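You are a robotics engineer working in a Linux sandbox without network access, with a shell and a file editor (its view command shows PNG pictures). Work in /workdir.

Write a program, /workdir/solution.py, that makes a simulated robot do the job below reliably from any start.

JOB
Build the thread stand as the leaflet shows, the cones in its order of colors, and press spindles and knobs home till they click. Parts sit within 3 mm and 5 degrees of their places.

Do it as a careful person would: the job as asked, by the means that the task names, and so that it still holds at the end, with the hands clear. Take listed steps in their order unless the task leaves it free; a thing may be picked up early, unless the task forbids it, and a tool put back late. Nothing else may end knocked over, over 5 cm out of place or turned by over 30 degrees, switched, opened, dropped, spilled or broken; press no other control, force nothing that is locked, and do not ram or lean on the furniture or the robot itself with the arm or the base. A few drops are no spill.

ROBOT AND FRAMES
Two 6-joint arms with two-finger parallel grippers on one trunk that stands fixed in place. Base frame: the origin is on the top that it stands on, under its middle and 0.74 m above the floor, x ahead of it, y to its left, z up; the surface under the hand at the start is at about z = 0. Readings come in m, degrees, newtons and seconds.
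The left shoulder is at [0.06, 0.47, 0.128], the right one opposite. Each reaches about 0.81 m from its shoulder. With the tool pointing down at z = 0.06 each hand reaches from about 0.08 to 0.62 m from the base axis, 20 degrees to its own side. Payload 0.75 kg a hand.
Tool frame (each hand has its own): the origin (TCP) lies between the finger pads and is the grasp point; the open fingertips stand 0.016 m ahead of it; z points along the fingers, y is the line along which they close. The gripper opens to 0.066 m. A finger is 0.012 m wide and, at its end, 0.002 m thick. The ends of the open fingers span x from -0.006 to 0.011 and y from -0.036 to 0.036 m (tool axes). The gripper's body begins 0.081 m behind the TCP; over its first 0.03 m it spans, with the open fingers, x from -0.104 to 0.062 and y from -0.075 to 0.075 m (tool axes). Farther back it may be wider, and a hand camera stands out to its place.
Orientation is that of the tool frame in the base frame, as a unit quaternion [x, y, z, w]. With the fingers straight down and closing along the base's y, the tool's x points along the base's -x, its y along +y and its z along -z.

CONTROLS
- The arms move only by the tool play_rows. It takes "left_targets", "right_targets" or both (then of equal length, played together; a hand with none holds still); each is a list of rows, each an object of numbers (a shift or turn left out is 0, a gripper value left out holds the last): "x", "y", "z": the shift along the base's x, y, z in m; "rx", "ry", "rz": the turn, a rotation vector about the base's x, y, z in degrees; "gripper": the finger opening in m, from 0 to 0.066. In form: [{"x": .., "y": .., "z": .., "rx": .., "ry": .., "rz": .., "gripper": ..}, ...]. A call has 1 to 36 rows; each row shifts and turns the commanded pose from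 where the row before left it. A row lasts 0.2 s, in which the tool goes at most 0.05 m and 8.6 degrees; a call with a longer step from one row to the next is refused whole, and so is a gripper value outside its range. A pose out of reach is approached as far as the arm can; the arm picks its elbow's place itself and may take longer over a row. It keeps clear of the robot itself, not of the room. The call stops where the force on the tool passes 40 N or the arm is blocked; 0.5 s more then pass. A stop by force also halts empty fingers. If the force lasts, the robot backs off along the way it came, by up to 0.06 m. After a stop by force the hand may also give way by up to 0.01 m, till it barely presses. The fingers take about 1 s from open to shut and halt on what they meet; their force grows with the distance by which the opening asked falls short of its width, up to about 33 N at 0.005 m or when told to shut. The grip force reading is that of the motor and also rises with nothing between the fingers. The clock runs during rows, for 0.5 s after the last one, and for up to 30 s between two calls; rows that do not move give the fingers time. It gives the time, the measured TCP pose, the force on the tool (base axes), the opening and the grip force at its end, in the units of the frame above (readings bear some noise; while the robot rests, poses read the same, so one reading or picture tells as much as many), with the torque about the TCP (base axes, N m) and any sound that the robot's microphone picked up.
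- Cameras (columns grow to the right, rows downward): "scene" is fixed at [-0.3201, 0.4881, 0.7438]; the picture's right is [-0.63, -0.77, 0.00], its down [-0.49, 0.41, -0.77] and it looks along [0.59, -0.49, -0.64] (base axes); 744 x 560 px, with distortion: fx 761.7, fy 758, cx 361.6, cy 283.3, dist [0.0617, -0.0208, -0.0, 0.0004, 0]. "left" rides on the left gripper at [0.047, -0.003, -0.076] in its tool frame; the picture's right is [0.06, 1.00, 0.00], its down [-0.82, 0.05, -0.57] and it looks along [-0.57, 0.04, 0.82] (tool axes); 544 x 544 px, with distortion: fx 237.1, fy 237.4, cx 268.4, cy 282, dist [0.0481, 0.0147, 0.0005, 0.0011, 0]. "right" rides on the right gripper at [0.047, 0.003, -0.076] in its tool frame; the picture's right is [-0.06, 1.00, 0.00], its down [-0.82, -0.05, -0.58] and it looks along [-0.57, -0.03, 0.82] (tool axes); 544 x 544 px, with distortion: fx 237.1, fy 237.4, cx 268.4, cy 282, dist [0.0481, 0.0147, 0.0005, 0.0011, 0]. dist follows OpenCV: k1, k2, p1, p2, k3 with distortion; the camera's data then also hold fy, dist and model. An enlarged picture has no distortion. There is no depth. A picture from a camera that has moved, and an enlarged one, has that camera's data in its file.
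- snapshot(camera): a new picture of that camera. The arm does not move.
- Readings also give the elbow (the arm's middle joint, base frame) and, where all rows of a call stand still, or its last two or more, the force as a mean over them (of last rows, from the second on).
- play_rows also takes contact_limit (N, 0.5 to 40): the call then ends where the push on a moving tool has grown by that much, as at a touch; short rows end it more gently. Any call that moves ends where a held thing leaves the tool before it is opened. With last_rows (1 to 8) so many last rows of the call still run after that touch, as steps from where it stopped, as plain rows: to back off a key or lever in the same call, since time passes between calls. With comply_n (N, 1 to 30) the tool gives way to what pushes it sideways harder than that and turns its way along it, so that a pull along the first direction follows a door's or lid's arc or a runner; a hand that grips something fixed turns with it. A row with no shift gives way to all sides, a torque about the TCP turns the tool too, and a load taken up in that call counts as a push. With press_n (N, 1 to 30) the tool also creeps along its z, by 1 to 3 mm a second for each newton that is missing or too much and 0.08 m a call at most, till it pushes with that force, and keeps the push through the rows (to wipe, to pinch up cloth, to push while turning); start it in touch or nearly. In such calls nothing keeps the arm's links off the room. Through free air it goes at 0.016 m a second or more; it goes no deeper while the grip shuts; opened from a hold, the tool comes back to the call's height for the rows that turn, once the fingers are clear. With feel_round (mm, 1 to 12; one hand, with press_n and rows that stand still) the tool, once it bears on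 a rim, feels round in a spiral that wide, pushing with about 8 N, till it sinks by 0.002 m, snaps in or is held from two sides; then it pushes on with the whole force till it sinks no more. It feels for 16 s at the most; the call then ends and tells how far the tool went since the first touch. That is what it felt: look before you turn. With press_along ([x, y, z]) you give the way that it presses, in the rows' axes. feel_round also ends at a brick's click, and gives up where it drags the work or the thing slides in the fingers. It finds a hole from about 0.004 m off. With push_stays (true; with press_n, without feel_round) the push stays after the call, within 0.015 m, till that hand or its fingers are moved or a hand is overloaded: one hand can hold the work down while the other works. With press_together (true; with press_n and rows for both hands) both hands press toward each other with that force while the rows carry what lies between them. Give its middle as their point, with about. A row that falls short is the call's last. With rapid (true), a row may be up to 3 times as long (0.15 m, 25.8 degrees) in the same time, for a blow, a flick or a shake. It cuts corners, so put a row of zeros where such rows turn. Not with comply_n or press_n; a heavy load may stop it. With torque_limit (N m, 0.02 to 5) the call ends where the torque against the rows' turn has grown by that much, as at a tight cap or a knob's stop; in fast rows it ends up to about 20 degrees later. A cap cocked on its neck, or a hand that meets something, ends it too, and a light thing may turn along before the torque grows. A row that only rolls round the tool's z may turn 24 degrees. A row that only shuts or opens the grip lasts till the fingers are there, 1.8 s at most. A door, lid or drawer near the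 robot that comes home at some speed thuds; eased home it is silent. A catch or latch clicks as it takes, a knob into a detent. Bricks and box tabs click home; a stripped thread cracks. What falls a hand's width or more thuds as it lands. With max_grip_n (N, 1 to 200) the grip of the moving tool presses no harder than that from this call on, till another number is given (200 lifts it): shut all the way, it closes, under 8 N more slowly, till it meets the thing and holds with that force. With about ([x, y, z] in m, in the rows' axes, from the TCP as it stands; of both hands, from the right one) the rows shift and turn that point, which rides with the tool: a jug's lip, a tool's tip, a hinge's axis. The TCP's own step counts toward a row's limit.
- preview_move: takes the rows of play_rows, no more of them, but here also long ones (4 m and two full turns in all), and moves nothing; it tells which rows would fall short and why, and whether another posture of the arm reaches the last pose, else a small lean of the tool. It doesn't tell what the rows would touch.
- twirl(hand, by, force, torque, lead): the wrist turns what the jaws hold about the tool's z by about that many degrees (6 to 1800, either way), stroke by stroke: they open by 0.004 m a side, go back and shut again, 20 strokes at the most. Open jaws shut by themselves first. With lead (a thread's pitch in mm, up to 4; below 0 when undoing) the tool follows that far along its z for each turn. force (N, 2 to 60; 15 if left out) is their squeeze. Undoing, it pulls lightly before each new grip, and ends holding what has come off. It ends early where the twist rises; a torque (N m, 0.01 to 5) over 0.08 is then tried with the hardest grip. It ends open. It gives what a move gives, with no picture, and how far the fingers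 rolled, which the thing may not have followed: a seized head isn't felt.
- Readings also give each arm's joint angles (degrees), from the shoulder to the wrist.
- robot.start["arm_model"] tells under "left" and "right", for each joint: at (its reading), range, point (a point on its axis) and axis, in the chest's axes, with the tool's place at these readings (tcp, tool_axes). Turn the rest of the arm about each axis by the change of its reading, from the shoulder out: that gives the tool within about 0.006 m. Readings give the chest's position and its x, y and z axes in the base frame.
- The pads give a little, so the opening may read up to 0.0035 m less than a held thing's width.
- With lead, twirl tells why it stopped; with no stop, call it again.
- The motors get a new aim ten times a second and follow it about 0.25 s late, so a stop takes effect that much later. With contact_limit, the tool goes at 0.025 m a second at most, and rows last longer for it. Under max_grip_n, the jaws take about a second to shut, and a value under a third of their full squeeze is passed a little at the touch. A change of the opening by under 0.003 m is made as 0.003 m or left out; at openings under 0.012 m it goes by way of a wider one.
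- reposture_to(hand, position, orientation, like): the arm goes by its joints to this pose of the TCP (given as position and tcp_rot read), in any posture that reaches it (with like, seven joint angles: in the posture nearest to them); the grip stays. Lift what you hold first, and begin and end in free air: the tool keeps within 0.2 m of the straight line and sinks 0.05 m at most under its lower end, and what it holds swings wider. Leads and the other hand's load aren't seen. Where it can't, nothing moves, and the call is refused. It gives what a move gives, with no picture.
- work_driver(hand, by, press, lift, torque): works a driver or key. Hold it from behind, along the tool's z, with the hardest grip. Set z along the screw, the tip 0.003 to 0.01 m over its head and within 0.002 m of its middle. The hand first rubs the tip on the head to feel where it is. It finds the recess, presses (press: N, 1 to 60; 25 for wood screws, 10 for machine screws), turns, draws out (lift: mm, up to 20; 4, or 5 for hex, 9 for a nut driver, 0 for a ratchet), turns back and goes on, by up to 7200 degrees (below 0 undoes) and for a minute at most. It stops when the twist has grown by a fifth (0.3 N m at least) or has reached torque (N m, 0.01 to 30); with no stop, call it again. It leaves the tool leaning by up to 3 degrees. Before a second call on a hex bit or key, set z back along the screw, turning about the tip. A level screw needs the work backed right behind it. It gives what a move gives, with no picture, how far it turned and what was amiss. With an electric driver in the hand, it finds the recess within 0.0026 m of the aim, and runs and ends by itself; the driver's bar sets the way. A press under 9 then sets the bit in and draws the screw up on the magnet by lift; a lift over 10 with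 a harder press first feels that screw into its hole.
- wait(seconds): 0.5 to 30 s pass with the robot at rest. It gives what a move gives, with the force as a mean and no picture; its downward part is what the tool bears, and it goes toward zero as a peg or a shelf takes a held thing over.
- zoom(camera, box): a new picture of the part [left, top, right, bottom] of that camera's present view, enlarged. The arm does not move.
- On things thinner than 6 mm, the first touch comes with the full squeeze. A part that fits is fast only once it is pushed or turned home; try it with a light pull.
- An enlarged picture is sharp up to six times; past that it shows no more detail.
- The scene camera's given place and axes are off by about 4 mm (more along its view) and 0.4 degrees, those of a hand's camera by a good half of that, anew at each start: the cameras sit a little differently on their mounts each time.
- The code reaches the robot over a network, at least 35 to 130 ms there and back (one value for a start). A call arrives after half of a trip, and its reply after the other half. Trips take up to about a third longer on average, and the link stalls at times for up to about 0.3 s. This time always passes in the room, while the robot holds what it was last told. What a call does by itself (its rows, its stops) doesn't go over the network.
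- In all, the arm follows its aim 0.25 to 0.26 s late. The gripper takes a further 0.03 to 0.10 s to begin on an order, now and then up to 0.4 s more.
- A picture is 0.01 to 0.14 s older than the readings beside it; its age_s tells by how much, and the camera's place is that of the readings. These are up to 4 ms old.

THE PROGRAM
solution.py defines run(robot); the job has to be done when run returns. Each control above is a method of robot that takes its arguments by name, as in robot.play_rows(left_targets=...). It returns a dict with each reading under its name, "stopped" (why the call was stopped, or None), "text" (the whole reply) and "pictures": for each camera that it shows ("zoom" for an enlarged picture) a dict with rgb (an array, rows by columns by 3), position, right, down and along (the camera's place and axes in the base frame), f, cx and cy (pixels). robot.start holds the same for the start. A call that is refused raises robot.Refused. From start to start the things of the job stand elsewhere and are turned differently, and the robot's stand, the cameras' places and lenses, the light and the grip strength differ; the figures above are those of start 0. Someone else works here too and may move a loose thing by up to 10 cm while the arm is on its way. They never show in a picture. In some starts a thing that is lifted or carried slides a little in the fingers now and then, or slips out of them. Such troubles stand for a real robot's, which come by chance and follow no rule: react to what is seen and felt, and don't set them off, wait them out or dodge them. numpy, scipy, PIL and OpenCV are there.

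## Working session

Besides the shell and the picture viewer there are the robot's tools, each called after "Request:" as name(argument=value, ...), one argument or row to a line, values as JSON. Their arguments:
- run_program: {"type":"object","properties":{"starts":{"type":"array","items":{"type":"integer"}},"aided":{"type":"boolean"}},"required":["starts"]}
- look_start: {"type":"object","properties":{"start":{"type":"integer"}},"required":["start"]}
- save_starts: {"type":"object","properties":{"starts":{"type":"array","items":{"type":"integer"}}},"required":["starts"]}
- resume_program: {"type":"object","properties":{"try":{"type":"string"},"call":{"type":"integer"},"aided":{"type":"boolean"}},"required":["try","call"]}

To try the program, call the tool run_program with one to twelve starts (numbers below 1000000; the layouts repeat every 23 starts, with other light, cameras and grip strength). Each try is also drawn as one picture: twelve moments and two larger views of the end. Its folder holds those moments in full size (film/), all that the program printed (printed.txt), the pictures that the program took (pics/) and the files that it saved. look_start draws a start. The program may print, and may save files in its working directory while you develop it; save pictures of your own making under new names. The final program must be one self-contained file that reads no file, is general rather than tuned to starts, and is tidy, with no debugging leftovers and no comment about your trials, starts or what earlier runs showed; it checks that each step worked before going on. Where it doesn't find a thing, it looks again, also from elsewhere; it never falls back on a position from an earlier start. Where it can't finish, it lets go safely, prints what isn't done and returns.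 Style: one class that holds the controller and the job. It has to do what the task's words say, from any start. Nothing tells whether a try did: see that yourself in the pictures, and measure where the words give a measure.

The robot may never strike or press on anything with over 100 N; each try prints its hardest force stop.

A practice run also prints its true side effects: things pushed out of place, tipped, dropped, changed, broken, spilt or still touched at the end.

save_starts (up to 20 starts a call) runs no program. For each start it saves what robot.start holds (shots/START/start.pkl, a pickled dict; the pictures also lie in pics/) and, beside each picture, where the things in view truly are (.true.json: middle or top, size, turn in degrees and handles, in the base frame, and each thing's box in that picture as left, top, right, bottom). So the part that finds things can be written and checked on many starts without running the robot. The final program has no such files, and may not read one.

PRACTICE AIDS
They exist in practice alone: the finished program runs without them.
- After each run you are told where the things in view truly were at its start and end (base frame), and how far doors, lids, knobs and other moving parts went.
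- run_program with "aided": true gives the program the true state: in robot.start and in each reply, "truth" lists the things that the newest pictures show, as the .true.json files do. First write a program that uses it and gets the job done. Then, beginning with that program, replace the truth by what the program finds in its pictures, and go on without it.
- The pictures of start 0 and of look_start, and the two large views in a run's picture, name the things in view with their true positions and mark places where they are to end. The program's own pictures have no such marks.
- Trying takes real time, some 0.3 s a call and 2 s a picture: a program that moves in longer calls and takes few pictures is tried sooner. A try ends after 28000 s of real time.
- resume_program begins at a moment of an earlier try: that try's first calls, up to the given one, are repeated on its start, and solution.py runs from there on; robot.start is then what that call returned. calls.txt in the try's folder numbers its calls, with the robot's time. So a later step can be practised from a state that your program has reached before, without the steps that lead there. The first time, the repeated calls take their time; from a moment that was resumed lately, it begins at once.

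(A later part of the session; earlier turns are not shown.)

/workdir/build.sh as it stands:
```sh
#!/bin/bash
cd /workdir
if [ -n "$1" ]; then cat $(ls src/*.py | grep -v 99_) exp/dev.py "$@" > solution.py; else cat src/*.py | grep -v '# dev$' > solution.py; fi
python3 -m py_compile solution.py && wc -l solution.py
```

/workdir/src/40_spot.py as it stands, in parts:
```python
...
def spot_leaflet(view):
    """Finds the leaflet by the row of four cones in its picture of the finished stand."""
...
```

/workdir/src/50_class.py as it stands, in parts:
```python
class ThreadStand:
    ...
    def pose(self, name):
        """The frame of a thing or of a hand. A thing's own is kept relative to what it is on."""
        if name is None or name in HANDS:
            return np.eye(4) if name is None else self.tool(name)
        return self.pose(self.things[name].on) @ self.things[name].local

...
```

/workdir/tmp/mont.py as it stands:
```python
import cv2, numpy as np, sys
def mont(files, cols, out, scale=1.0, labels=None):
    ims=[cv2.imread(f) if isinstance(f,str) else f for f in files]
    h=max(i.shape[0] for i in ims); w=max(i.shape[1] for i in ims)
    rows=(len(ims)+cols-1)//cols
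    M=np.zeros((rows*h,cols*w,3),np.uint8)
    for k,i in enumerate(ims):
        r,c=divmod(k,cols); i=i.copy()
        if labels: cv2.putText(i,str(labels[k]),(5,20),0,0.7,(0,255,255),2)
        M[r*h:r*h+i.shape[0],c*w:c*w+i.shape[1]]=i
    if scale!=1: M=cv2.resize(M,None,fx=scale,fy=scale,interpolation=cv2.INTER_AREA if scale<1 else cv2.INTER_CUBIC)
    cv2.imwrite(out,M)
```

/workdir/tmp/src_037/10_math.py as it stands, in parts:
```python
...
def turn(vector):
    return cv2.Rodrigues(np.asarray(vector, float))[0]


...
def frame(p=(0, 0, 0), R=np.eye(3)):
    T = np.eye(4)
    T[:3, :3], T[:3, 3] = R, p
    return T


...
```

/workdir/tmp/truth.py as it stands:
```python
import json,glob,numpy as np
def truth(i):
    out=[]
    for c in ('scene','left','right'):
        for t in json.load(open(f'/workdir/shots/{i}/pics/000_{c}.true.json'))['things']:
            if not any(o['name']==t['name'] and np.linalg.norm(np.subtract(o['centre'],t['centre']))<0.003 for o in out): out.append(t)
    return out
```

```bash
cd /workdir && cat tmp/stat.py && python3 tmp/stat.py 052; grep -h -E "TROUBLE|HEARD|STOPPED|GONE" runs/052_start*/log.txt | cut -c1-170
```

```text
import re,sys,glob,numpy as np
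np.set_printoptions(precision=1,suppress=True,linewidth=200)
from collections import defaultdict
tries=defaultdict(list); pads=[]; holds=defaultdict(list); low=defaultdict(list); seat=defaultdict(list)
def nums(s): return [float(x) for x in re.findall(r'-?\d+\.?\d*(?:e-?\d+)?',s)]
kind=lambda n: n.split()[1] if 'cone' in n else n.split()[0]
for f in sorted(sum((glob.glob(f'/workdir/runs/{p}*/log.txt') for p in sys.argv[1:]),[])):
    cur=None; last=''
    for l in open(f):
        m=re.match(r'\[(\d+) \d+s\] +(.*)',l)
        if not m: continue
        t=m[2]
        if t.startswith('pick'):
            n=re.match(r'pick (.*?) (left|right) lean (\d+)',t); cur=Rec=dict(run=f.split('/')[-2][4:],call=m[1],name=n[1],hand=n[2],lean=int(n[3]),tries=[],holds=[]); tries[kind(n[1])].append(cur)
        elif t.startswith('try'): cur['tries'].append([nums(x) for x in re.findall(r'\[(.*?)\]',t)])
        elif t.startswith('width'): cur['w']=nums(t)
        elif t.startswith('at grasp'): cur['at']=nums(t)
        elif t.startswith('hold'): cur['holds'].append(nums(t.split(cur['name'])[1]) if cur['name'] in t else [0]*9)
        elif t.startswith('lowered'): cur['low']=nums(t.split('F')[0])[-1]
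        elif t.startswith('measure') and last.startswith('lowered'): cur['seat']=nums(t.split(cur['name'])[1])[:5]
        last=t
for k,v in tries.items():
    v=[c for c in v if c['tries']]
    print(k,len(v),'tries',[f"{len(c['tries'])}@{c['lean']}" for c in v if len(c['tries'])>1],'short',[round(c['low'],1) for c in v if c.get('low',0)>2])
    e=np.array([np.hypot(*(np.array(t[1])[:2])) for c in v for t in c['tries']]); print('   contact err pct50,90,max',np.percentile(e,[50,90,100]))
    print('   hold shares',np.sort([h[0] for c in v for h in c['holds']])[:10]*100,' seat shares',np.sort([c['seat'][0] for c in v if 'seat' in c])[:6]*100, 'z',np.percentile([c['seat'][4] for c in v if 'seat' in c],[0,10,50,90,100]))
for c in tries['pad'] if 0 else ():
    if 'w' in c: print(c['run'],c['call'],c['hand'][0],c['lean'],np.array(c['w']),'at z',c['at'][2],'swing',[h[5] for h in c['holds']],'w',[h[-1] for h in c['holds']])
spindle 48 tries ['2@20', '2@0'] short [4.6, 2.3]
   contact err pct50,90,max [0.8 1.4 2. ]
   hold shares [37. 39. 44. 47. 47. 47. 47. 48. 48. 50.]  seat shares [58. 61. 63. 64. 64. 64.] z [-0.5 -0.2  0.1  0.4  0.6]
pad 48 tries [] short [2.8, 2.6, 2.7, 4.8]
   contact err pct50,90,max [0.8 1.6 2. ]
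   hold shares [41. 41. 41. 42. 43. 43. 43. 43. 44. 44.]  seat shares [53. 53. 56. 58. 58. 58.] z [-0.7 -0.4 -0.1  0.1  0.4]
cone 48 tries ['2@30'] short [4.6, 2.7]
   contact err pct50,90,max [0.8 1.5 1.8]
   hold shares [61. 63. 63. 67. 69. 69. 70. 70. 70. 73.]  seat shares [73. 75. 80. 83. 83. 84.] z [-0.8 -0.4  0.   0.4  0.7]
post 24 tries [] short [3.2]
   contact err pct50,90,max [0.8 1.4 2.3]
   hold shares [65. 68. 68. 68. 68. 69. 71. 71. 71. 71.]  seat shares [65. 65. 66. 68. 74. 76.] z [-0.5 -0.4  0.1  0.4  0.8]
bar 12 tries ['2@20'] short [2.4]
   contact err pct50,90,max [1.1 1.5 1.7]
   hold shares [77. 79. 80. 81. 81. 82. 82. 83. 83. 83.]  seat shares [86. 88. 89. 89. 90. 91.] z [-0.3 -0.1  0.4  0.7  0.7]
knob 24 tries [] short []
   contact err pct50,90,max [0.8 1.4 1.9]
   hold shares [61. 64. 66. 68. 68. 69. 69. 69. 71. 71.]  seat shares [62. 68. 71. 71. 72. 74.] z [-0.5 -0.4 -0.1  0.3  0.6]
[123 243s] TROUBLE the spindle 4 did not go in
[464 753s] STOPPED stopped in row 9 (right hand): the held thing left the tool; the comma
[464 753s] TROUBLE the right hand did not get there (stopped in row 9 (right hand): the held thing left the tool; the commanded pose is now the measured one)
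[555 903s] STOPPED stopped in row 8 (left hand): the held thing left the tool; the comman
[555 903s] TROUBLE the left hand did not get there (stopped in row 8 (left hand): the held thing left the tool; the commanded pose is now the measured one)
[247 451s] STOPPED stopped in row 1 (left hand): the held thing left the tool; the comman
[319 548s] STOPPED stopped in row 2 (right hand): the held thing left the tool; the comma
[378 652s] STOPPED stopped in row 1 (right hand): the held thing left the tool; the comma
[563 911s] TROUBLE the yellow cone did not go in
[656 1042s] STOPPED stopped in row 8 (left hand): the held thing left the tool; the comman
[656 1042s] TROUBLE the bar is not seen in the fingers
[322 528s] TROUBLE the pad 1 is not seen in the fingers
[185 354s] TROUBLE the spindle 1 did not go in
[270 481s] STOPPED stopped in row 2 (right hand): the held thing left the tool; the comma
[360 622s] STOPPED stopped in row 3 (right hand): the held thing left the tool; the comma
[274 475s] STOPPED stopped in row 8 (left hand): the held thing left the tool; the comman
[368 615s] STOPPED stopped in row 4 (right hand): the held thing left the tool; the comma
[637 1059s] TROUBLE the bar did not go in
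[273 548s] STOPPED stopped in row 1 (left hand): the held thing left the tool; the comman
[303 593s] STOPPED stopped in row 1 (right hand): the held thing left the tool; the comma
[345 654s] STOPPED stopped in row 1 (right hand): the held thing left the tool; the comma
[246 436s] TROUBLE the pad 2 is not seen in the fingers
```

```bash
cd /workdir && python3 tmp/chk.py 052 && python3 -c "
from PIL import Image; print(Image.open('tmp/m.png').size)"
```

```text
Traceback (most recent call last):
  File "/workdir/tmp/chk.py", line 24, in <module>
    a=rect(leaf[1],leaf[2].pose,(-.21,.07),(0.0,.19),0.19/250)[:250]
           ~~~~^^^
TypeError: 'NoneType' object is not subscriptable
```

```bash
cd /workdir && cat tmp/chk.py; cat tmp/off.py; cat tmp/lg.sh
```

```text
# chk.py RUNPREFIX : leaflet (rectified from a hand picture), number strip and the finished stand for each try
exec(open('/workdir/tmp/off.py').read())
rows=[]
runs=sorted(sum((glob.glob(f'/workdir/runs/{p}*') for p in sys.argv[1:]),[]),key=lambda r:(r.split('/')[-1][:3],int(r.split('start')[-1])))
def view_of(f):
    p=loadpic(f); v=new_view(p['rgb']); v.rgb=p['rgb']; v.f,v.centre,v.pose=p['f'],np.array([p['cx'],p['cy']]),ThreadStand.camera_frame(p); return v
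def rect(v,T,x,y,s):
    X,Y=np.meshgrid(np.arange(x[0],x[1],s),np.arange(y[1],y[0],-s))
    return sample(v.colours,project(v,carry(T,np.stack([X,Y,0*X],-1))),cv2.INTER_CUBIC).clip(0,255).astype(np.uint8)
for r in runs:
    files=sorted(glob.glob(r+'/pics/*_zoom.png'),key=lambda f:int(os.path.basename(f).split('_')[0]))
    leaf=base=None
    for f in files[:45]:
        v=view_of(f)
        if v.rgb.shape[0]!=v.rgb.shape[1]: continue
        if base is None:
            b=spot_base(v)
            if b and v.f>330: base=(v,b.pose)
        if v.f<260:
            l=spot_leaflet(v)
            if l:
                sc=in_sight(v,carry(l.pose,[(x,y,0) for x in np.linspace(-.2,.1,7) for y in (0.02,.1,.18)])).mean()-np.linalg.norm(v.pose[:3,3]-carry(l.pose,(-0.05,.1,0)))
                if leaf is None or sc>leaf[0]: leaf=(sc,v,l)
    a=rect(leaf[1],leaf[2].pose,(-.21,.07),(0.0,.19),0.19/250)[:250]
    b=rect(base[0],base[1],(-.17,.17),(-.05,.04),0.34/368)[:,:368]
    end=cv2.imread(sorted(glob.glob(r+'/film/*.png'))[-1])[:,:,::-1]
    h,w=end.shape[:2]; c=cv2.resize(end[int(.25*h):int(.72*h),int(.33*w):int(.72*w)],(280,250),interpolation=cv2.INTER_CUBIC)
    first=cv2.imread(sorted(glob.glob(r+'/film/*.png'))[0])[:,:,::-1]
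    im=np.zeros((250+100,368+280,3),np.uint8); im[:250,:368]=a[:250,:368]; im[250:250+b.shape[0],:b.shape[1]]=b[:100]; im[:250,368:]=c
    flipped=base[1][1,0]>0
    cv2.putText(im,r.split('/')[-1]+(' "1" on right' if flipped else ' "1" on left'),(375,280),0,0.55,(255,255,255),1)
    cv2.putText(im,' '.join(leaf[2].order),(375,310),0,0.55,(255,255,255),1)
    rows.append(im)
show(rows,2)
import sys,pickle,glob,json,re,os; sys.path.insert(0,'/workdir/tmp')
import numpy as np
exec(''.join(open(f).read() for f in sorted(glob.glob('/workdir/src/[0-8]*.py'))))
exec(open('/workdir/exp/dev.py').read())
from truth import truth
from mont import mont
np.set_printoptions(precision=2,suppress=True,linewidth=200)
def loadpic(path):
    j=json.load(open(path[:-4]+'.json')); j={k:(np.array(v,float) if isinstance(v,list) else v) for k,v in j.items()}
    j['rgb']=cv2.imread(path)[:,:,::-1].copy(); return j
class Fake:
    Refused=Exception
    def __init__(s,st): s.start=pickle.load(open(f'/workdir/shots/{st%23}/start.pkl','rb'))
def unpack(d):
    rgb=cv2.imdecode(np.frombuffer(d['png'],np.uint8),1)
    v=new_view(rgb); v.rgb=rgb; vars(v).update({k:x for k,x in d.items() if k not in('png','free')})
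    v.free&=cv2.imdecode(np.frombuffer(d['free'],np.uint8),0)
    return v
def draw(v,T,edges,im=None,col=(255,0,0)):
    im=v.colours.astype(np.uint8) if im is None else im
    if isinstance(edges,str): edges=model_edges(edges,carry(inverse(T),v.pose[:3,3]))
    for p in project(v,carry(T,edges[:,:3])):
        if np.abs(p).max()<2000: cv2.circle(im,(int(p[0]*16),int(p[1]*16)),12,col,-1,cv2.LINE_AA,4)
    return im
def views_of(run,name='views.pkl'): return [unpack(d) for d in pickle.load(open(f'/workdir/runs/{run}/{name}','rb'))]
def show(ims,cols,scale=1,out='/workdir/tmp/m.png'):
    ims=[cv2.resize(np.ascontiguousarray(i[:,:,::-1] if i.ndim==3 else np.dstack([i]*3)).astype(np.uint8),None,fx=scale,fy=scale,interpolation=cv2.INTER_AREA if scale<1 else cv2.INTER_CUBIC) for i in ims]
    h=max(i.shape[0] for i in ims); w=max(i.shape[1] for i in ims); rows=-(-len(ims)//cols)
    M=np.zeros((rows*h,cols*w,3),np.uint8)
    for k,i in enumerate(ims):
        cv2.putText(i,str(k),(3,14),0,0.5,(0,255,255),1); M[k//cols*h:k//cols*h+i.shape[0],k%cols*w:k%cols*w+i.shape[1]]=i
    cv2.imwrite(out,M)
def RUN(i): return f"{'026' if i<12 else '027'}_start{i}"
def state_of(run,name='state.pkl'):
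    return load_state(None,f'/workdir/runs/{run}/{name}')
def truth_in(s,i):
    tr=truth(i%23); c=[t for t in tr if 'base' in t['name']][0]['centre']
    b=carry(s.pose('base'),(0,-.006,0)); a=np.arctan2(b[1],b[0])-np.arctan2(c[1],c[0])
    out=[]
    for t in tr:
        k={'thread stand base':'base','felt pad':'pad','embroidery cone':'cone','thread guide bar':'bar','guide post':'post','spindle':'spindle','post knob':'knob','parts block':'rack'}.get(t['name'],t['name'])
        p=turn_z(a)@t['centre']; p[2]=t['foot_top_z'][0]
        out.append((k,frame(p,turn_z(np.radians(t['yaw'])+a))))
    return out
def run_view(run,call):
    M=pickle.load(open(f'/workdir/runs/{run}/meta.pkl','rb')); m=M[call]
    files=sorted(glob.glob(f'/workdir/runs/{run}/pics/*_zoom.png'),key=lambda f:int(os.path.basename(f).split('_')[0]))
    files=files[-len(M):]
    rgb=cv2.imread(files[list(M).index(call)])[:,:,::-1].copy()
    v=new_view(rgb); v.rgb=rgb; vars(v).update({k:x for k,x in m.items() if k not in('free','things')})
    v.free&=cv2.imdecode(np.frombuffer(m['free'],np.uint8),0); v.things=pickle.loads(m['things'])
    return v
def state_at(run,call):
    v=run_view(run,call); f=sorted(glob.glob(f'/workdir/runs/{run}/state_*.pkl'),key=lambda f:int(f.split('_')[-1][:-4]))[-1]
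    s=load_state(None,f); s.things=v.things; s.state=v.state
    return s,v
def overlay(run,call,names=None):
    s,v=state_at(run,call); im=v.rgb.copy()
    for n,t in s.things.items():
        if t.local is not None and n!='rest' and (names is None or n in names):
            T=s.pose(n); e=model_edges(t.kind,carry(inverse(T),v.pose[:3,3])); e=e[in_sight(v,carry(T,e[:,:3]),s.screen(n))]
            if len(e): draw(v,T,e,im)
    return im
#!/bin/bash
# lg.sh RUN from to [pattern to exclude]
awk -v a=$2 -v b=$3 '{c=substr($1,2)+0; if(c>=a&&c<=b) print}' /workdir/runs/$1/log.txt | grep -vE "checkpoint${4:+|$4}" | sed -E '/measure|inspected|likely/s/\] \[[^]]*\]$/]/; s/  +/ /g; s/\[ /[/g' | cut -c1-${W:-140}
```

```bash
cd /workdir && W=170 tmp/lg.sh 052_start53 455 600 "measure" | head -70; echo ======; W=170 tmp/lg.sh 052_start55 645 720 "measure" | head -40
```

```text
[460 746s] at grasp [-0.06 -0.52 0.37]
[461 747s] width 35.3 33.1
[463 750s] hold blue cone 0.94 163 moved [0.49 0.23 0.08] [0.05 0.1 -0.01] w 35.3
[463 750s] mate blue cone 3 cost 0.1 0
[464 753s] STOPPED stopped in row 9 (right hand): the held thing left the tool; the comma
[468 758s] likely cone 0.61 [530.35 -357.8 25.89]
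[468 758s] likely cone 0.31 [518.89 -335.67 64.3 ]
[469 758s] inspected blue cone 1 0.0 [528.98 -354.03 34. ]
[470 758s] inspected blue cone 1 0.36 [531.26 -356.54 17.47]
[471 758s] inspected blue cone 1 0.19 [515.17 -333.84 70.63]
[473 764s] likely cone 0.68 [528.23 -356.9 23.94]
[473 764s] likely cone 0.37 [518.73 -361.17 62.58]
[474 764s] inspected blue cone 1 0.06 [530.45 -355.41 35.77]
[475 764s] inspected blue cone 1 0.72 [530.65 -356.87 18.19]
[477 768s] likely cone 0.75 [529.63 -356.64 19.46]
[478 768s] inspected blue cone 2 0.72 [530.83 -356.67 18.26]
[480 776s] likely cone 0.78 [529.76 -355.11 19.41]
[481 776s] inspected blue cone 3 0.8 [530.7 -356.85 17.93]
[481 776s] pick blue cone right lean 55 cost 9.5 gape 0.056 [0. 0. 40.]
[490 801s] at grasp [-0.2 0.71 1.19]
[491 803s] width 38.9 32.7
[493 805s] hold blue cone 0.67 82 moved [0.65 0.45 0.21] [0.03 -0.39 -0.04] w 38.9
[493 805s] mate blue cone 3 cost 4.4 0.008
[497 815s] hold blue cone 0.7 86 moved [0.04 -0.01 -0.02] [-0.03 -0.01 0.04] w 38.9
[505 823s] hold blue cone 0.69 84 moved [0.02 0.01 -0.01] [-0.01 -0.01 0.02] w 38.9
[507 825s] hold blue cone 0.7 85 moved [0.01 -0.03 -0.02] [-0. 0.03 0.01] w 38.9
[507 825s] try [-0.2 0.2 1.1] [-0.1 -0.5 -2.2] [0. -1. -5.7] lag [-0.]
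[508 828s] lowered [0.93 -0.58 -1. ] F[-1.6 2.3 2.7] w38.9 stop=None
[511 832s] pick red cone left lean 10 cost 0.3 gape 0.056 [0. 0. 40.]
[519 851s] at grasp [0.1 0.3 -0.45]
[520 853s] width 36.3 33.0
[522 856s] hold red cone 0.89 154 moved [-0.06 0.24 -0.21] [0.03 -0.12 -0.01] w 36.3
[522 856s] mate red cone 2 cost 0.1 0
[525 861s] hold red cone 0.9 156 moved [0.01 0. -0. ] [-0. -0. 0.] w 36.3
[539 877s] hold red cone 0.92 159 moved [-0. -0.02 0.01] [0.01 0.02 -0. ] w 36.3
[541 879s] hold red cone 0.89 154 moved [-0.01 0.02 -0. ] [-0. -0.01 0. ] w 36.3
[541 879s] try [0.3 -0.6 1.7] [0.4 -0.6 -0.1] [0.3 -0.1 -3.6] [-0.8 -0.1 -8.4] lag [-0.]
[542 882s] lowered [-0.32 -0.81 -0.25] F[-0.1 0. 3.3] w36.3 stop=None
[545 885s] pick yellow cone left lean 0 cost 0.1 gape 0.056 [0. 0. 40.]
[551 895s] at grasp [-0.07 -0.05 -0.3 ]
[552 897s] width 35.3 33.4
[554 900s] hold yellow cone 0.86 146 moved [-0.01 0.2 -0.01] [0.01 -0.03 -0. ] w 35.3
[554 900s] mate yellow cone 1 cost 0.1 0
[555 903s] STOPPED stopped in row 8 (left hand): the held thing left the tool; the comman
[559 909s] likely cone 0.68 [395.45 269.36 21.02]
[560 909s] inspected yellow cone 1 0.0 [392.74 269.51 34. ]
[561 909s] inspected yellow cone 1 0.64 [395.59 269.57 18.54]
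[563 914s] likely cone 0.79 [395.55 269.43 18.29]
[564 914s] inspected yellow cone 2 0.65 [395.8 269.72 18.37]
[566 920s] likely cone 0.81 [394.88 269.56 18.83]
[567 920s] inspected yellow cone 3 0.71 [395.92 269.69 18.25]
[567 920s] pick yellow cone left lean 55 cost 8.1 gape 0.056 [0. 0. 40.]
[574 937s] at grasp [0.24 -0.3 0.84]
[575 938s] width 36.0 32.6
[577 941s] hold yellow cone 0.69 86 moved [0.66 0.25 0.5 ] [0.12 -0.24 -0.16] w 36.0
[577 941s] mate yellow cone 1 cost 1.5 0
[581 951s] hold yellow cone 0.63 79 moved [0.16 -0.08 -0.16] [-0.21 0.06 0.29] w 36.0
[589 959s] hold yellow cone 0.63 79 moved [-0.02 -0.01 0.02] [0.04 0.03 -0.05] w 36.0
[591 961s] hold yellow cone 0.61 76 moved [-0.05 0.01 0.05] [0.02 -0.02 -0.02] w 36.0
[591 961s] try [0.1 0.3 1.2] [0.2 0.3 -2.4] [0.1 0.7 -5.9] lag [0.]
[592 965s] lowered [-0.86 -0.11 0.13] F[1.8 -1.1 5.7] w36.0 stop=None
[595 968s] pick post 2 left lean 38 cost 3.9 gape 0.024 [0. 0. 40.]
======
[646 1027s] pick bar left lean 0 cost 0.0 gape 0.04 [0. 0. 40.]
[654 1038s] at grasp [-0.29 -0.47 0.16]
[655 1039s] width 21.1 33.2
[656 1042s] STOPPED stopped in row 8 (left hand): the held thing left the tool; the comman
[656 1042s] TROUBLE the bar is not seen in the fingers
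[660 1047s] likely bar 0.66 [376.73 100.24 25.55]
[660 1047s] likely bar 0.63 [363.9 142.27 128.99]
[660 1047s] likely bar 0.57 [360.55 204.54 10.26]
[660 1047s] likely bar 0.48 [388.1 7.15 122.42]
[661 1047s] inspected bar 1 0.85 [380.71 90.66 15.55]
[663 1054s] likely bar 0.63 [378.7 95.32 23.16]
[663 1054s] likely bar 0.48 [377.15 82.07 139.79]
[663 1054s] likely bar 0.26 [354.51 183.89 163.38]
[663 1054s] likely bar 0.2 [357.42 223.25 17.41]
[664 1054s] inspected bar 2 0.91 [380.48 90.21 16.71]
[666 1062s] likely bar 0.62 [380.73 86.27 21.13]
[666 1062s] likely bar 0.21 [374.8 88.1 164. ]
[667 1062s] inspected bar 3 0.85 [380.39 90.71 16.52]
[667 1062s] pick bar left lean 10 cost 0.3 gape 0.04 [0. 0. 40.]
[679 1079s] at grasp [-0.82 -0.36 -1.02]
[680 1080s] width 21.1 32.8
[682 1083s] hold bar 0.92 166 moved [0.16 0.41 -0.03] [0.1 0.05 -0.02] w 21.1
[682 1083s] mate bar 0 cost 0.2 0
[688 1092s] hold bar 0.9 163 moved [-0.03 0.01 0.1 ] [0.02 0.01 -0. ] w 21.1
[695 1100s] hold bar 0.9 163 moved [0.05 -0.02 -0.14] [-0.04 0.14 0.01] w 21.1
[697 1101s] hold bar 0.84 152 moved [-0.06 0.02 0.16] [0.12 0.03 -0.02] w 21.1
[697 1101s] try [0.2 0. 2.6 0.8 0.1 1.4] [-1.2 -1.2 -2.6 -0.4 -1.1 -2. ] [0.2 -0. -11.6 0.1 -0.1 -5.1] lag [0.2 -0.2]
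[698 1103s] lowered [0.43 -0.97 1.06 0.42 -0.98 -0.5 ] F[3.9 -11.2 5.6] w21.1 stop=None
[701 1106s] pick knob 2 right lean 0 cost 5.9 stop [310. 0. 0.] [0. 0. 1.] gape 0.034 [0. 0. 40.]
[714 1140s] at grasp [-0.46 -0.26 0.65]
[715 1142s] width 17.2 33.2
[717 1144s] hold knob 2 0.79 54 moved [-0.01 -0.23 -0.31] [-0.01 -0.34 -0. ] w 17.2
[717 1144s] set down knob 2 [310. 0. 0.] [0. 0. 1.]
[720 1152s] hold knob 2 0.86 56 moved [0.02 -0. 0.03] [-0.1 -0.06 -0. ] w 16.8
```

```bash
cd /workdir && W=190 tmp/lg.sh 052_start58 300 365 "likely" | head -50; echo ======; W=190 tmp/lg.sh 052_start65 228 290 "likely" | head -50
```

```text
[305 502s] hold pad 3 0.75 82 moved [0.11 0.01 -0.09] [-0.09 0.03 0. ] w 43.4
[305 502s] try [0.3 0. 2.2] [0. -0.1 -4.2] lag [0.1]
[306 506s] lowered [0.03 0.61 0.47] F[0.4 0.3 4.3] w43.4 stop=None
[309 508s] measure pad 3 0.83 86 [0.95 -0.36 -0.05] [-0.03 0.06]
[309 508s] pick pad 1 right lean 0 cost 0.5 gape 0.064 [0. 0. 40.]
[311 515s] measure pad 1 0.82 105 [1.42 1.66 -0.6 ] [0.03 -0.02]
[314 518s] measure pad 1 0.71 89 [-0.12 -0.06 0. ] [0.07 -0.01]
[317 521s] at grasp [0.14 0.91 0.41]
[318 522s] stopped stopped in row 1 (right hand): the held thing left the tool; the comma
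[320 526s] pinch 45.0 2.0
[320 526s] width 45.0 2.0
[322 528s] hold pad 1 unseen
[322 528s] TROUBLE the pad 1 is not seen in the fingers
[324 532s] hold pad 1 unseen
[328 538s] inspected pad 1 1 0.77 [441.4 -354.87 4.58]
[331 544s] inspected pad 1 2 0.76 [441.1 -355.16 5.41]
[335 555s] inspected pad 1 3 0.84 [441.1 -355.22 5.28]
[335 555s] pick pad 1 right lean 0 cost 0.8 gape 0.064 [0. 0. 40.]
[337 564s] measure pad 1 0.68 87 [0.38 0.5 -0.41] [2.05 0.25]
[340 566s] measure pad 1 0.67 83 [0.07 -0.14 -0.09] [1.91 0.16]
[344 570s] at grasp [0.09 -0.35 0.4 ]
[345 572s] stopped stopped in row 1 (right hand): the held thing left the tool; the comma
[347 574s] pinch 42.7 2.0
[349 576s] stopped stopped in row 1 (right hand): the held thing left the tool; the comma
[351 578s] pinch 43.6 1.5
[351 578s] width 43.6 1.5
[353 581s] hold pad 1 0.6 69 moved [-0.44 0.57 0.06] [1.62 0.21 0.03] w 43.6
[353 581s] mate pad 1 3 cost 0.8 0
[356 588s] hold pad 1 0.65 75 moved [-0.27 -0.04 0.37] [0.75 -0.09 0.03] w 43.6
[357 588s] measure base 0.68 151 [-0.14 -0.13 -0.38] [0.01 -0.02]
[357 588s] measure spindle 2 0.81 101 [-0.18 -0.09 0.21] [-0.11 0.01]
======
[228 396s] push 38 [-0.5 -0.14 -1.45] F[0.6 -3.4 30.4] w0.0 stop=None 1
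[230 400s] pick pad 2 right lean 0 cost 3.9 stop [220. -20. 0.] [0. 0. 1.] gape 0.064 [0. 0. 40.]
[233 422s] measure pad 2 0.76 97 [0.22 0.6 -0.62] [-0.03 -0.02]
[236 425s] measure pad 2 0.64 79 [0.12 -0.05 -0.01] [-0.02 -0.01]
[241 430s] at grasp [0.06 0.58 0.84]
[242 431s] stopped stopped in row 1 (right hand): the held thing left the tool; the comma
[244 434s] pinch 44.900000000000006 0.2
[244 434s] width 44.900000000000006 0.2
[246 436s] hold pad 2 unseen
[246 436s] TROUBLE the pad 2 is not seen in the fingers
[248 440s] hold pad 2 unseen
[252 446s] inspected pad 2 1 0.85 [347.74 -115.5 4.11]
[252 446s] pick pad 2 right lean 0 cost 4.3 stop [230. 30. 0.] [0. 0. 1.] gape 0.064 [0. 0. 40.]
[254 454s] measure pad 2 0.62 80 [0.23 -0.33 -0.56] [-3.67 -2.21]
[257 456s] measure pad 2 0.51 64 [-0.13 0.32 0.29] [-3.63 -2.11]
[262 462s] at grasp [0.35 0.16 -0.07]
[263 463s] stopped stopped in row 1 (right hand): the held thing left the tool; the comma
[265 466s] pinch 44.5 1.2
[265 466s] width 44.5 1.2
[267 468s] hold pad 2 0.51 58 moved [0.58 0.13 -0.09] [-1.6 -0.72 0.02] w 44.5
[267 468s] set down pad 2 [230. 30. 0.] [0. 0. 1.]
[270 474s] hold pad 2 0.64 72 moved [0.12 0.12 -0.15] [-0.44 -0.6 0.02] w 44.5
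[272 478s] down at [230.07 30.48 -0.72]
[275 482s] measure pad 2 0.77 96 [0.36 -0.39 -0.37] [-0. -0.19]
[275 482s] pick pad 2 left lean 0 cost 0.7 gape 0.064 [0. 0. 40.]
[278 504s] measure pad 2 0.57 73 [-0.03 -0.11 -0.32] [-0.06 -0.17]
[281 507s] measure pad 2 0.62 77 [0.2 -0.11 0.31] [-0.11 -0.17]
[286 512s] at grasp [0.28 0.23 0.23]
[287 513s] stopped stopped in row 1 (left hand): the held thing left the tool; the comman
[289 516s] pinch 44.1 1.3
[289 516s] width 44.1 1.3
```

```bash
cd /workdir && sed -i 's/for f in files\[:45\]:/for n,f in enumerate(files):\n        if n>=45 and leaf and base: break/' tmp/chk.py && python3 tmp/chk.py 052; for r in runs/052_start*; do echo $r $(grep -c . $r/log.txt) $(grep -E "checkpoint (calibrated|surveyed)" $r/log.txt | cut -d']' -f1); done
```

```text
runs/052_start53 378 [52 115s [76 164s
runs/052_start54 335 [52 118s [76 166s
runs/052_start55 382 [52 117s [76 166s
runs/052_start56 338 [52 114s [79 165s
runs/052_start57 328 [52 115s [76 163s
runs/052_start58 349 [52 114s [76 160s
runs/052_start59 345 [52 116s [76 165s
runs/052_start60 346 [52 112s [76 160s
runs/052_start61 343 [52 114s [76 162s
runs/052_start62 371 [52 115s [76 163s
runs/052_start63 354 [52 119s [76 169s
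runs/052_start65 370 [52 111s [76 158sTraceback (most recent call last):
  File "/workdir/tmp/chk.py", line 25, in <module>
    a=rect(leaf[1],leaf[2].pose,(-.21,.07),(0.0,.19),0.19/250)[:250]
           ~~~~^^^
TypeError: 'NoneType' object is not subscriptable
```

```bash
cd /workdir && sed -n 1,90p src/40_spot.py
```

```text
def coloured(view, colour):
    """The mask of a colour in a wide view, with the table taken as white."""
    if view.hsv is None:
        table = np.array([(x, y, 0) for x in np.arange(0.03, 0.48, 0.01) for y in np.arange(-0.42, 0.42, 0.01)])
        table = table[in_sight(view, table)]
        white = np.median(sample(view.colours, project(view, table)) if len(table) > 50 else view.colours[view.free > 0], 0)
        view.hsv = cv2.cvtColor(view.colours / np.maximum(white, 1), cv2.COLOR_RGB2HSV)
        view.hsv[..., 0] = (view.hsv[..., 0] + 40) % 360 - 40
    return cv2.inRange(view.hsv, *np.transpose(COLOURS[colour]).astype(float)) & view.free


def masked(view, balls):
    """The view without the parts of it that the balls cover."""
    free, c = view.free.copy(), carry(inverse(view.pose), balls[:, :3])
    ahead = unit(c)[:, 2] > 0.4
    radii = view.f * (balls[:, 3] + 0.003) * np.linalg.norm(c, axis=1) / np.maximum(c[:, 2], 1e-3) ** 2
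    for pixel, radius in zip(project(view, balls[ahead, :3]), radii[ahead]):
        cv2.circle(free, pixel.astype(int), int(min(radius, 999)) + 1, 0, -1)
    return Record(**{**vars(view), "free": free})


def in_workspace(points):
    return (np.abs(np.asarray(points)[..., :2] - (0.3, 0)) < (0.37, 0.56)).all(-1)


def blobs(view, colour, z, least, most):
    """The middle pixels of the patches of a colour whose area, if they lie at the level z, is within bounds."""
    mask = cv2.morphologyEx(coloured(view, colour), cv2.MORPH_OPEN, np.ones((2, 2)))
    _, _, stats, middles = cv2.connectedComponentsWithStats(mask)
    points, area = on_level(view, middles, z), stats[:, 4] * pixel_area(view, middles, z)
    return middles[1:][((area > least) & (area < most) & (stats[:, 4] > 12) & in_workspace(points))[1:]]


def flat_shapes(views, colour, z, half, angles, least, step=0.003):
    """Level poses at which a rectangle of that half size (a disc, for a single number) has the colour and its surround has not."""
    grid = np.stack(np.broadcast_arrays(np.arange(-0.1, 0.7, step)[:, None], np.arange(-0.6, 0.6, step), z), -1)
    hits, looks = np.zeros((2, *grid.shape[:2]), np.float32)
    for view in views:
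        pixels, sight = project(view, grid), unit(grid - view.pose[:3, 3])
        weight = (sample(view.free, pixels, cv2.INTER_NEAREST) > 0) * (sight @ view.pose[:3, 2] > 0.3) * np.maximum(-sight[..., 2] - 0.4, 0) ** 2
        hits, looks = hits + weight * sample(coloured(view, colour), pixels, cv2.INTER_NEAREST), looks + weight
    seen, hits = np.float32(looks > 0), np.float32(hits / np.maximum(looks, 1e-9))
    reach = int(np.linalg.norm(half) / step) + 6
    x, y = np.mgrid[-reach:reach + 1, -reach:reach + 1] * step
    best, best_angle = np.zeros((2, *seen.shape))
    for a in angles:
        if np.isscalar(half):
            out = np.hypot(x, y) - half
        else:
            out = np.maximum(np.abs(x * np.cos(a) + y * np.sin(a)) - half[0], np.abs(y * np.cos(a) - x * np.sin(a)) - half[1])
        shares = []
        for zone in (out < -0.002, (out > 0.005) & (out < 0.014)):
            hit, looked = (cv2.filter2D(image, -1, np.float32(zone / zone.sum()), borderType=cv2.BORDER_CONSTANT) for image in (hits, seen))
            shares.append(hit / np.maximum(looked, 0.8 if not shares else 0.3))
        score = shares[0] - shares[1]
        best_angle, best = np.where(score > best, a, best_angle), np.maximum(best, score)
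    peaks = np.argwhere((best > least) & (best == cv2.dilate(best, np.ones((15, 15)))))
    return [level_pose((*grid[i, j, :2], best_angle[i, j]), z) for i, j in sorted(peaks, key=lambda p: -best[tuple(p)])[:8]]


def spot_leaflet(view):
    """Finds the leaflet by the row of four cones in its picture of the finished stand."""
    drawn = DRAWN_CONES @ turn_x(LEAFLET_SLOPE).T
    z = drawn[:, 2].mean() + 0.005
    spots = [(colour, on_level(view, pixel, z)) for colour in CONE_COLOURS for pixel in blobs(view, colour, z, 6e-5, 8e-4)]
    rows = []
    for (first, a), (last, b) in permutations(spots, 2):
        if first != last and b[1] < a[1] - 0.04 and np.linalg.norm(b - a) < 0.07:
            row = [min(spots, key=lambda s: np.linalg.norm(s[1] - p)) for p in np.linspace(a, b, 4)]
            if {colour for colour, _ in row} == set(CONE_COLOURS):
                rows.append(row)
    for row in rows:
        points = np.array([on_level(view, project(view, p), height + 0.005) for (_, p), height in zip(row, drawn[:, 2])])
        along, drawn_along = points[3] - points[0], drawn[3] - drawn[0]
        yaw = np.arctan2(along[1], along[0]) - np.arctan2(drawn_along[1], drawn_along[0])
        foot = points.mean(0) - turn_z(yaw) @ drawn.mean(0)
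        T = frame(foot, turn_z(yaw) @ turn_x(LEAFLET_SLOPE))
        fit = fit_pose([view], "leaflet", T, (0.01, 0.005, 0.01, 0.02, 0.08, 0.05), (0.02, 0.012, 0.006, 0.003, 0.002))
        level = abs(fit.pose[2, 3]) < 0.012 and abs(fit.pose[2, 0]) < 0.03
        if level and fit.share > 0.45 and fit.count > 30 and np.linalg.norm(carry(fit.pose, DRAWN_CONES) - points, axis=1).max() < 0.012:
            return Record(pose=fit.pose, order=[colour for colour, _ in row], share=fit.share)
    return None
```

```bash
cd /workdir && python3 - <<'E'
s=open('tmp/chk.py').read()
s=s.replace("""            l=spot_leaflet(v)
""","""            l=spot_leaflet(v)
            P=v.pose.copy()
            for w in ([] if l or n<45 else [(a,b,0) for a in (-.04,0,.04) for b in (-.04,0,.04)]):
                v.pose=frame(P[:3,3],turn(w)@P[:3,:3]); l=spot_leaflet(v)
                if l: break
""").replace("for n,f in enumerate(files):","for n,f in enumerate(files[:45]+files[:45]):")
open('tmp/chk.py','w').write(s)
E
python3 tmp/chk.py 052 && python3 -c "
from PIL import Image; print(Image.open('tmp/m.png').size)"
```

```text
(1296, 2100)
```

View /workdir/tmp/m.png

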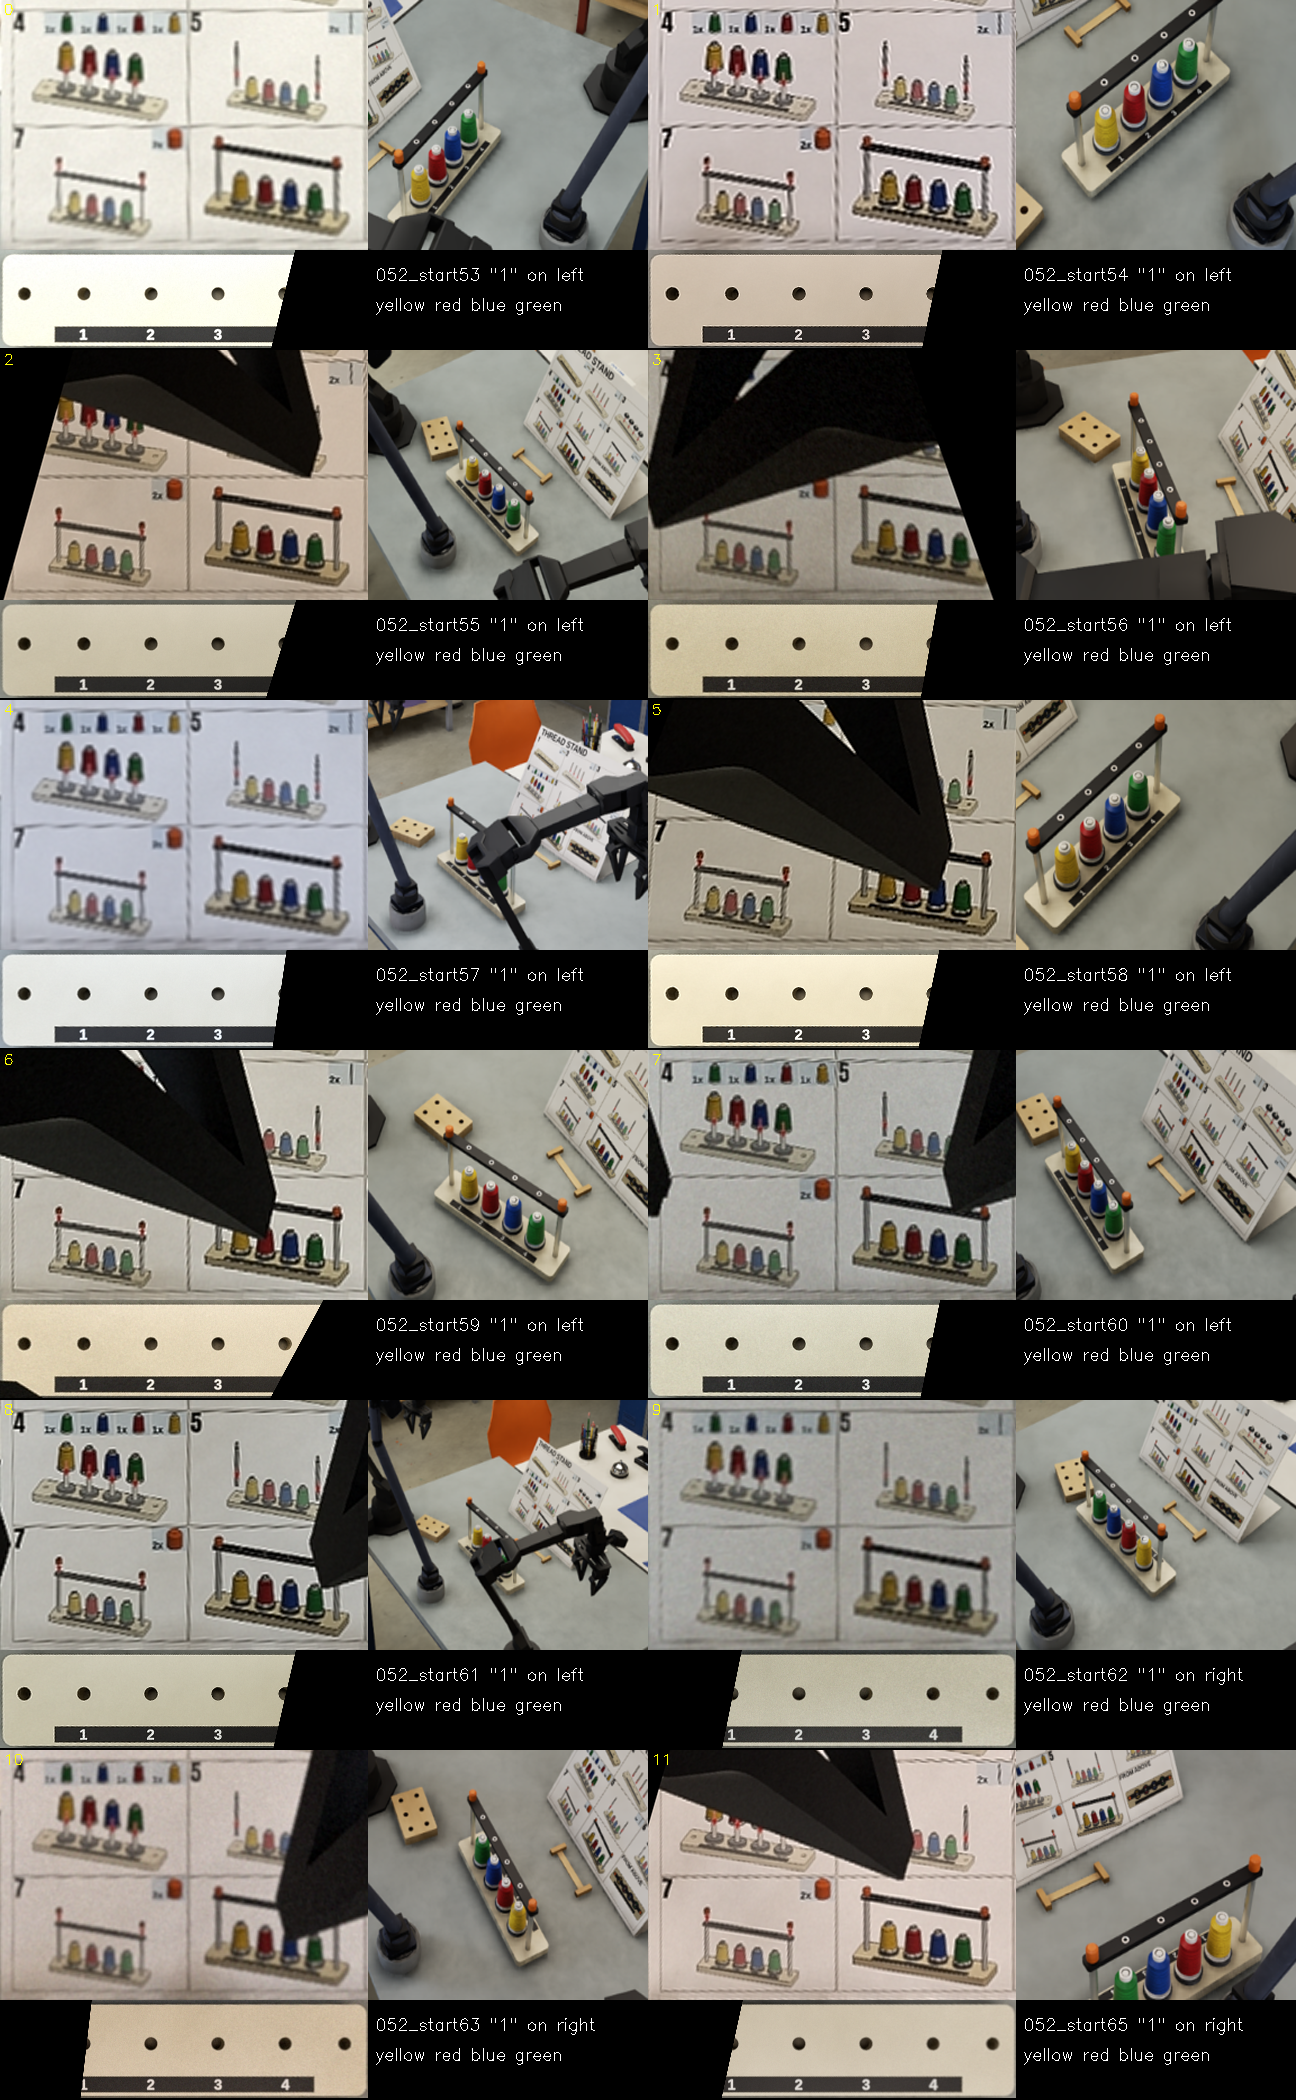

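```bash
cd /workdir && cat exp/inj.py exp/fi.py && ./build.sh exp/inj.py exp/fi.py
```

```text
def inject(s,robot,chance,seed=0,kinds=None):
    rng=np.random.default_rng(int(abs(robot.start['left_position'][0]*1e4+robot.start['right_position'][1]*1e6))+seed)
    travel,play=ThreadStand.travel,ThreadStand.play; seen=set()
    def travel2(self,hand,goal,**o):
        name=self.held(hand)
        if name and name not in seen:
            seen.add(name); kind=self.things[name].kind
            if rng.random()<chance and (kinds is None or kind in kinds):
                def cut(self,hand,rows,**o):
                    ThreadStand.play=play
                    k=int(min(len(rows)-1,len(rows)*rng.uniform(0.05,0.95)))
                    rows=[dict(r) for r in rows[:k+3]]; rows[k]['gripper']=min(GRIP[kind].width+0.012,OPEN)
                    play(self,hand,rows,**o); self.grip(hand,GRIP[kind].pinch); self.rebase(hand)
                    LOG('INJECT',name,self.pose(name)[:3,3]*1e3); DEV.drops.append(name); raise RuntimeError('cut '+name)
                ThreadStand.play=cut
        try: return travel(self,hand,goal,**o)
        finally: ThreadStand.play=play
    ThreadStand.travel=travel2; DEV.drops=[]
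class Cut(Exception): pass
def limit_search(n=130):
    search,outlook=ThreadStand.search,ThreadStand.outlook; DEV.since=None
    def search2(self):
        DEV.since=DEV.calls
        try: return search(self)
        finally: DEV.since=None
    def outlook2(self,*a):
        if DEV.since is not None and DEV.calls-DEV.since>n: raise Cut('long search '+str(self.missing()))
        return outlook(self,*a)
    ThreadStand.search,ThreadStand.outlook=search2,outlook2
limit_search()
def run(robot):
    s=start_dev(robot); inject(s,robot,0.3,SEED)
    def job():
        s.prepare(); s.build(); s.withdraw()
        if s.open_steps(): raise RuntimeError(str(s.open_steps()[:2]))
    finish_dev(s,job)
SEED=0
2069 solution.py
```

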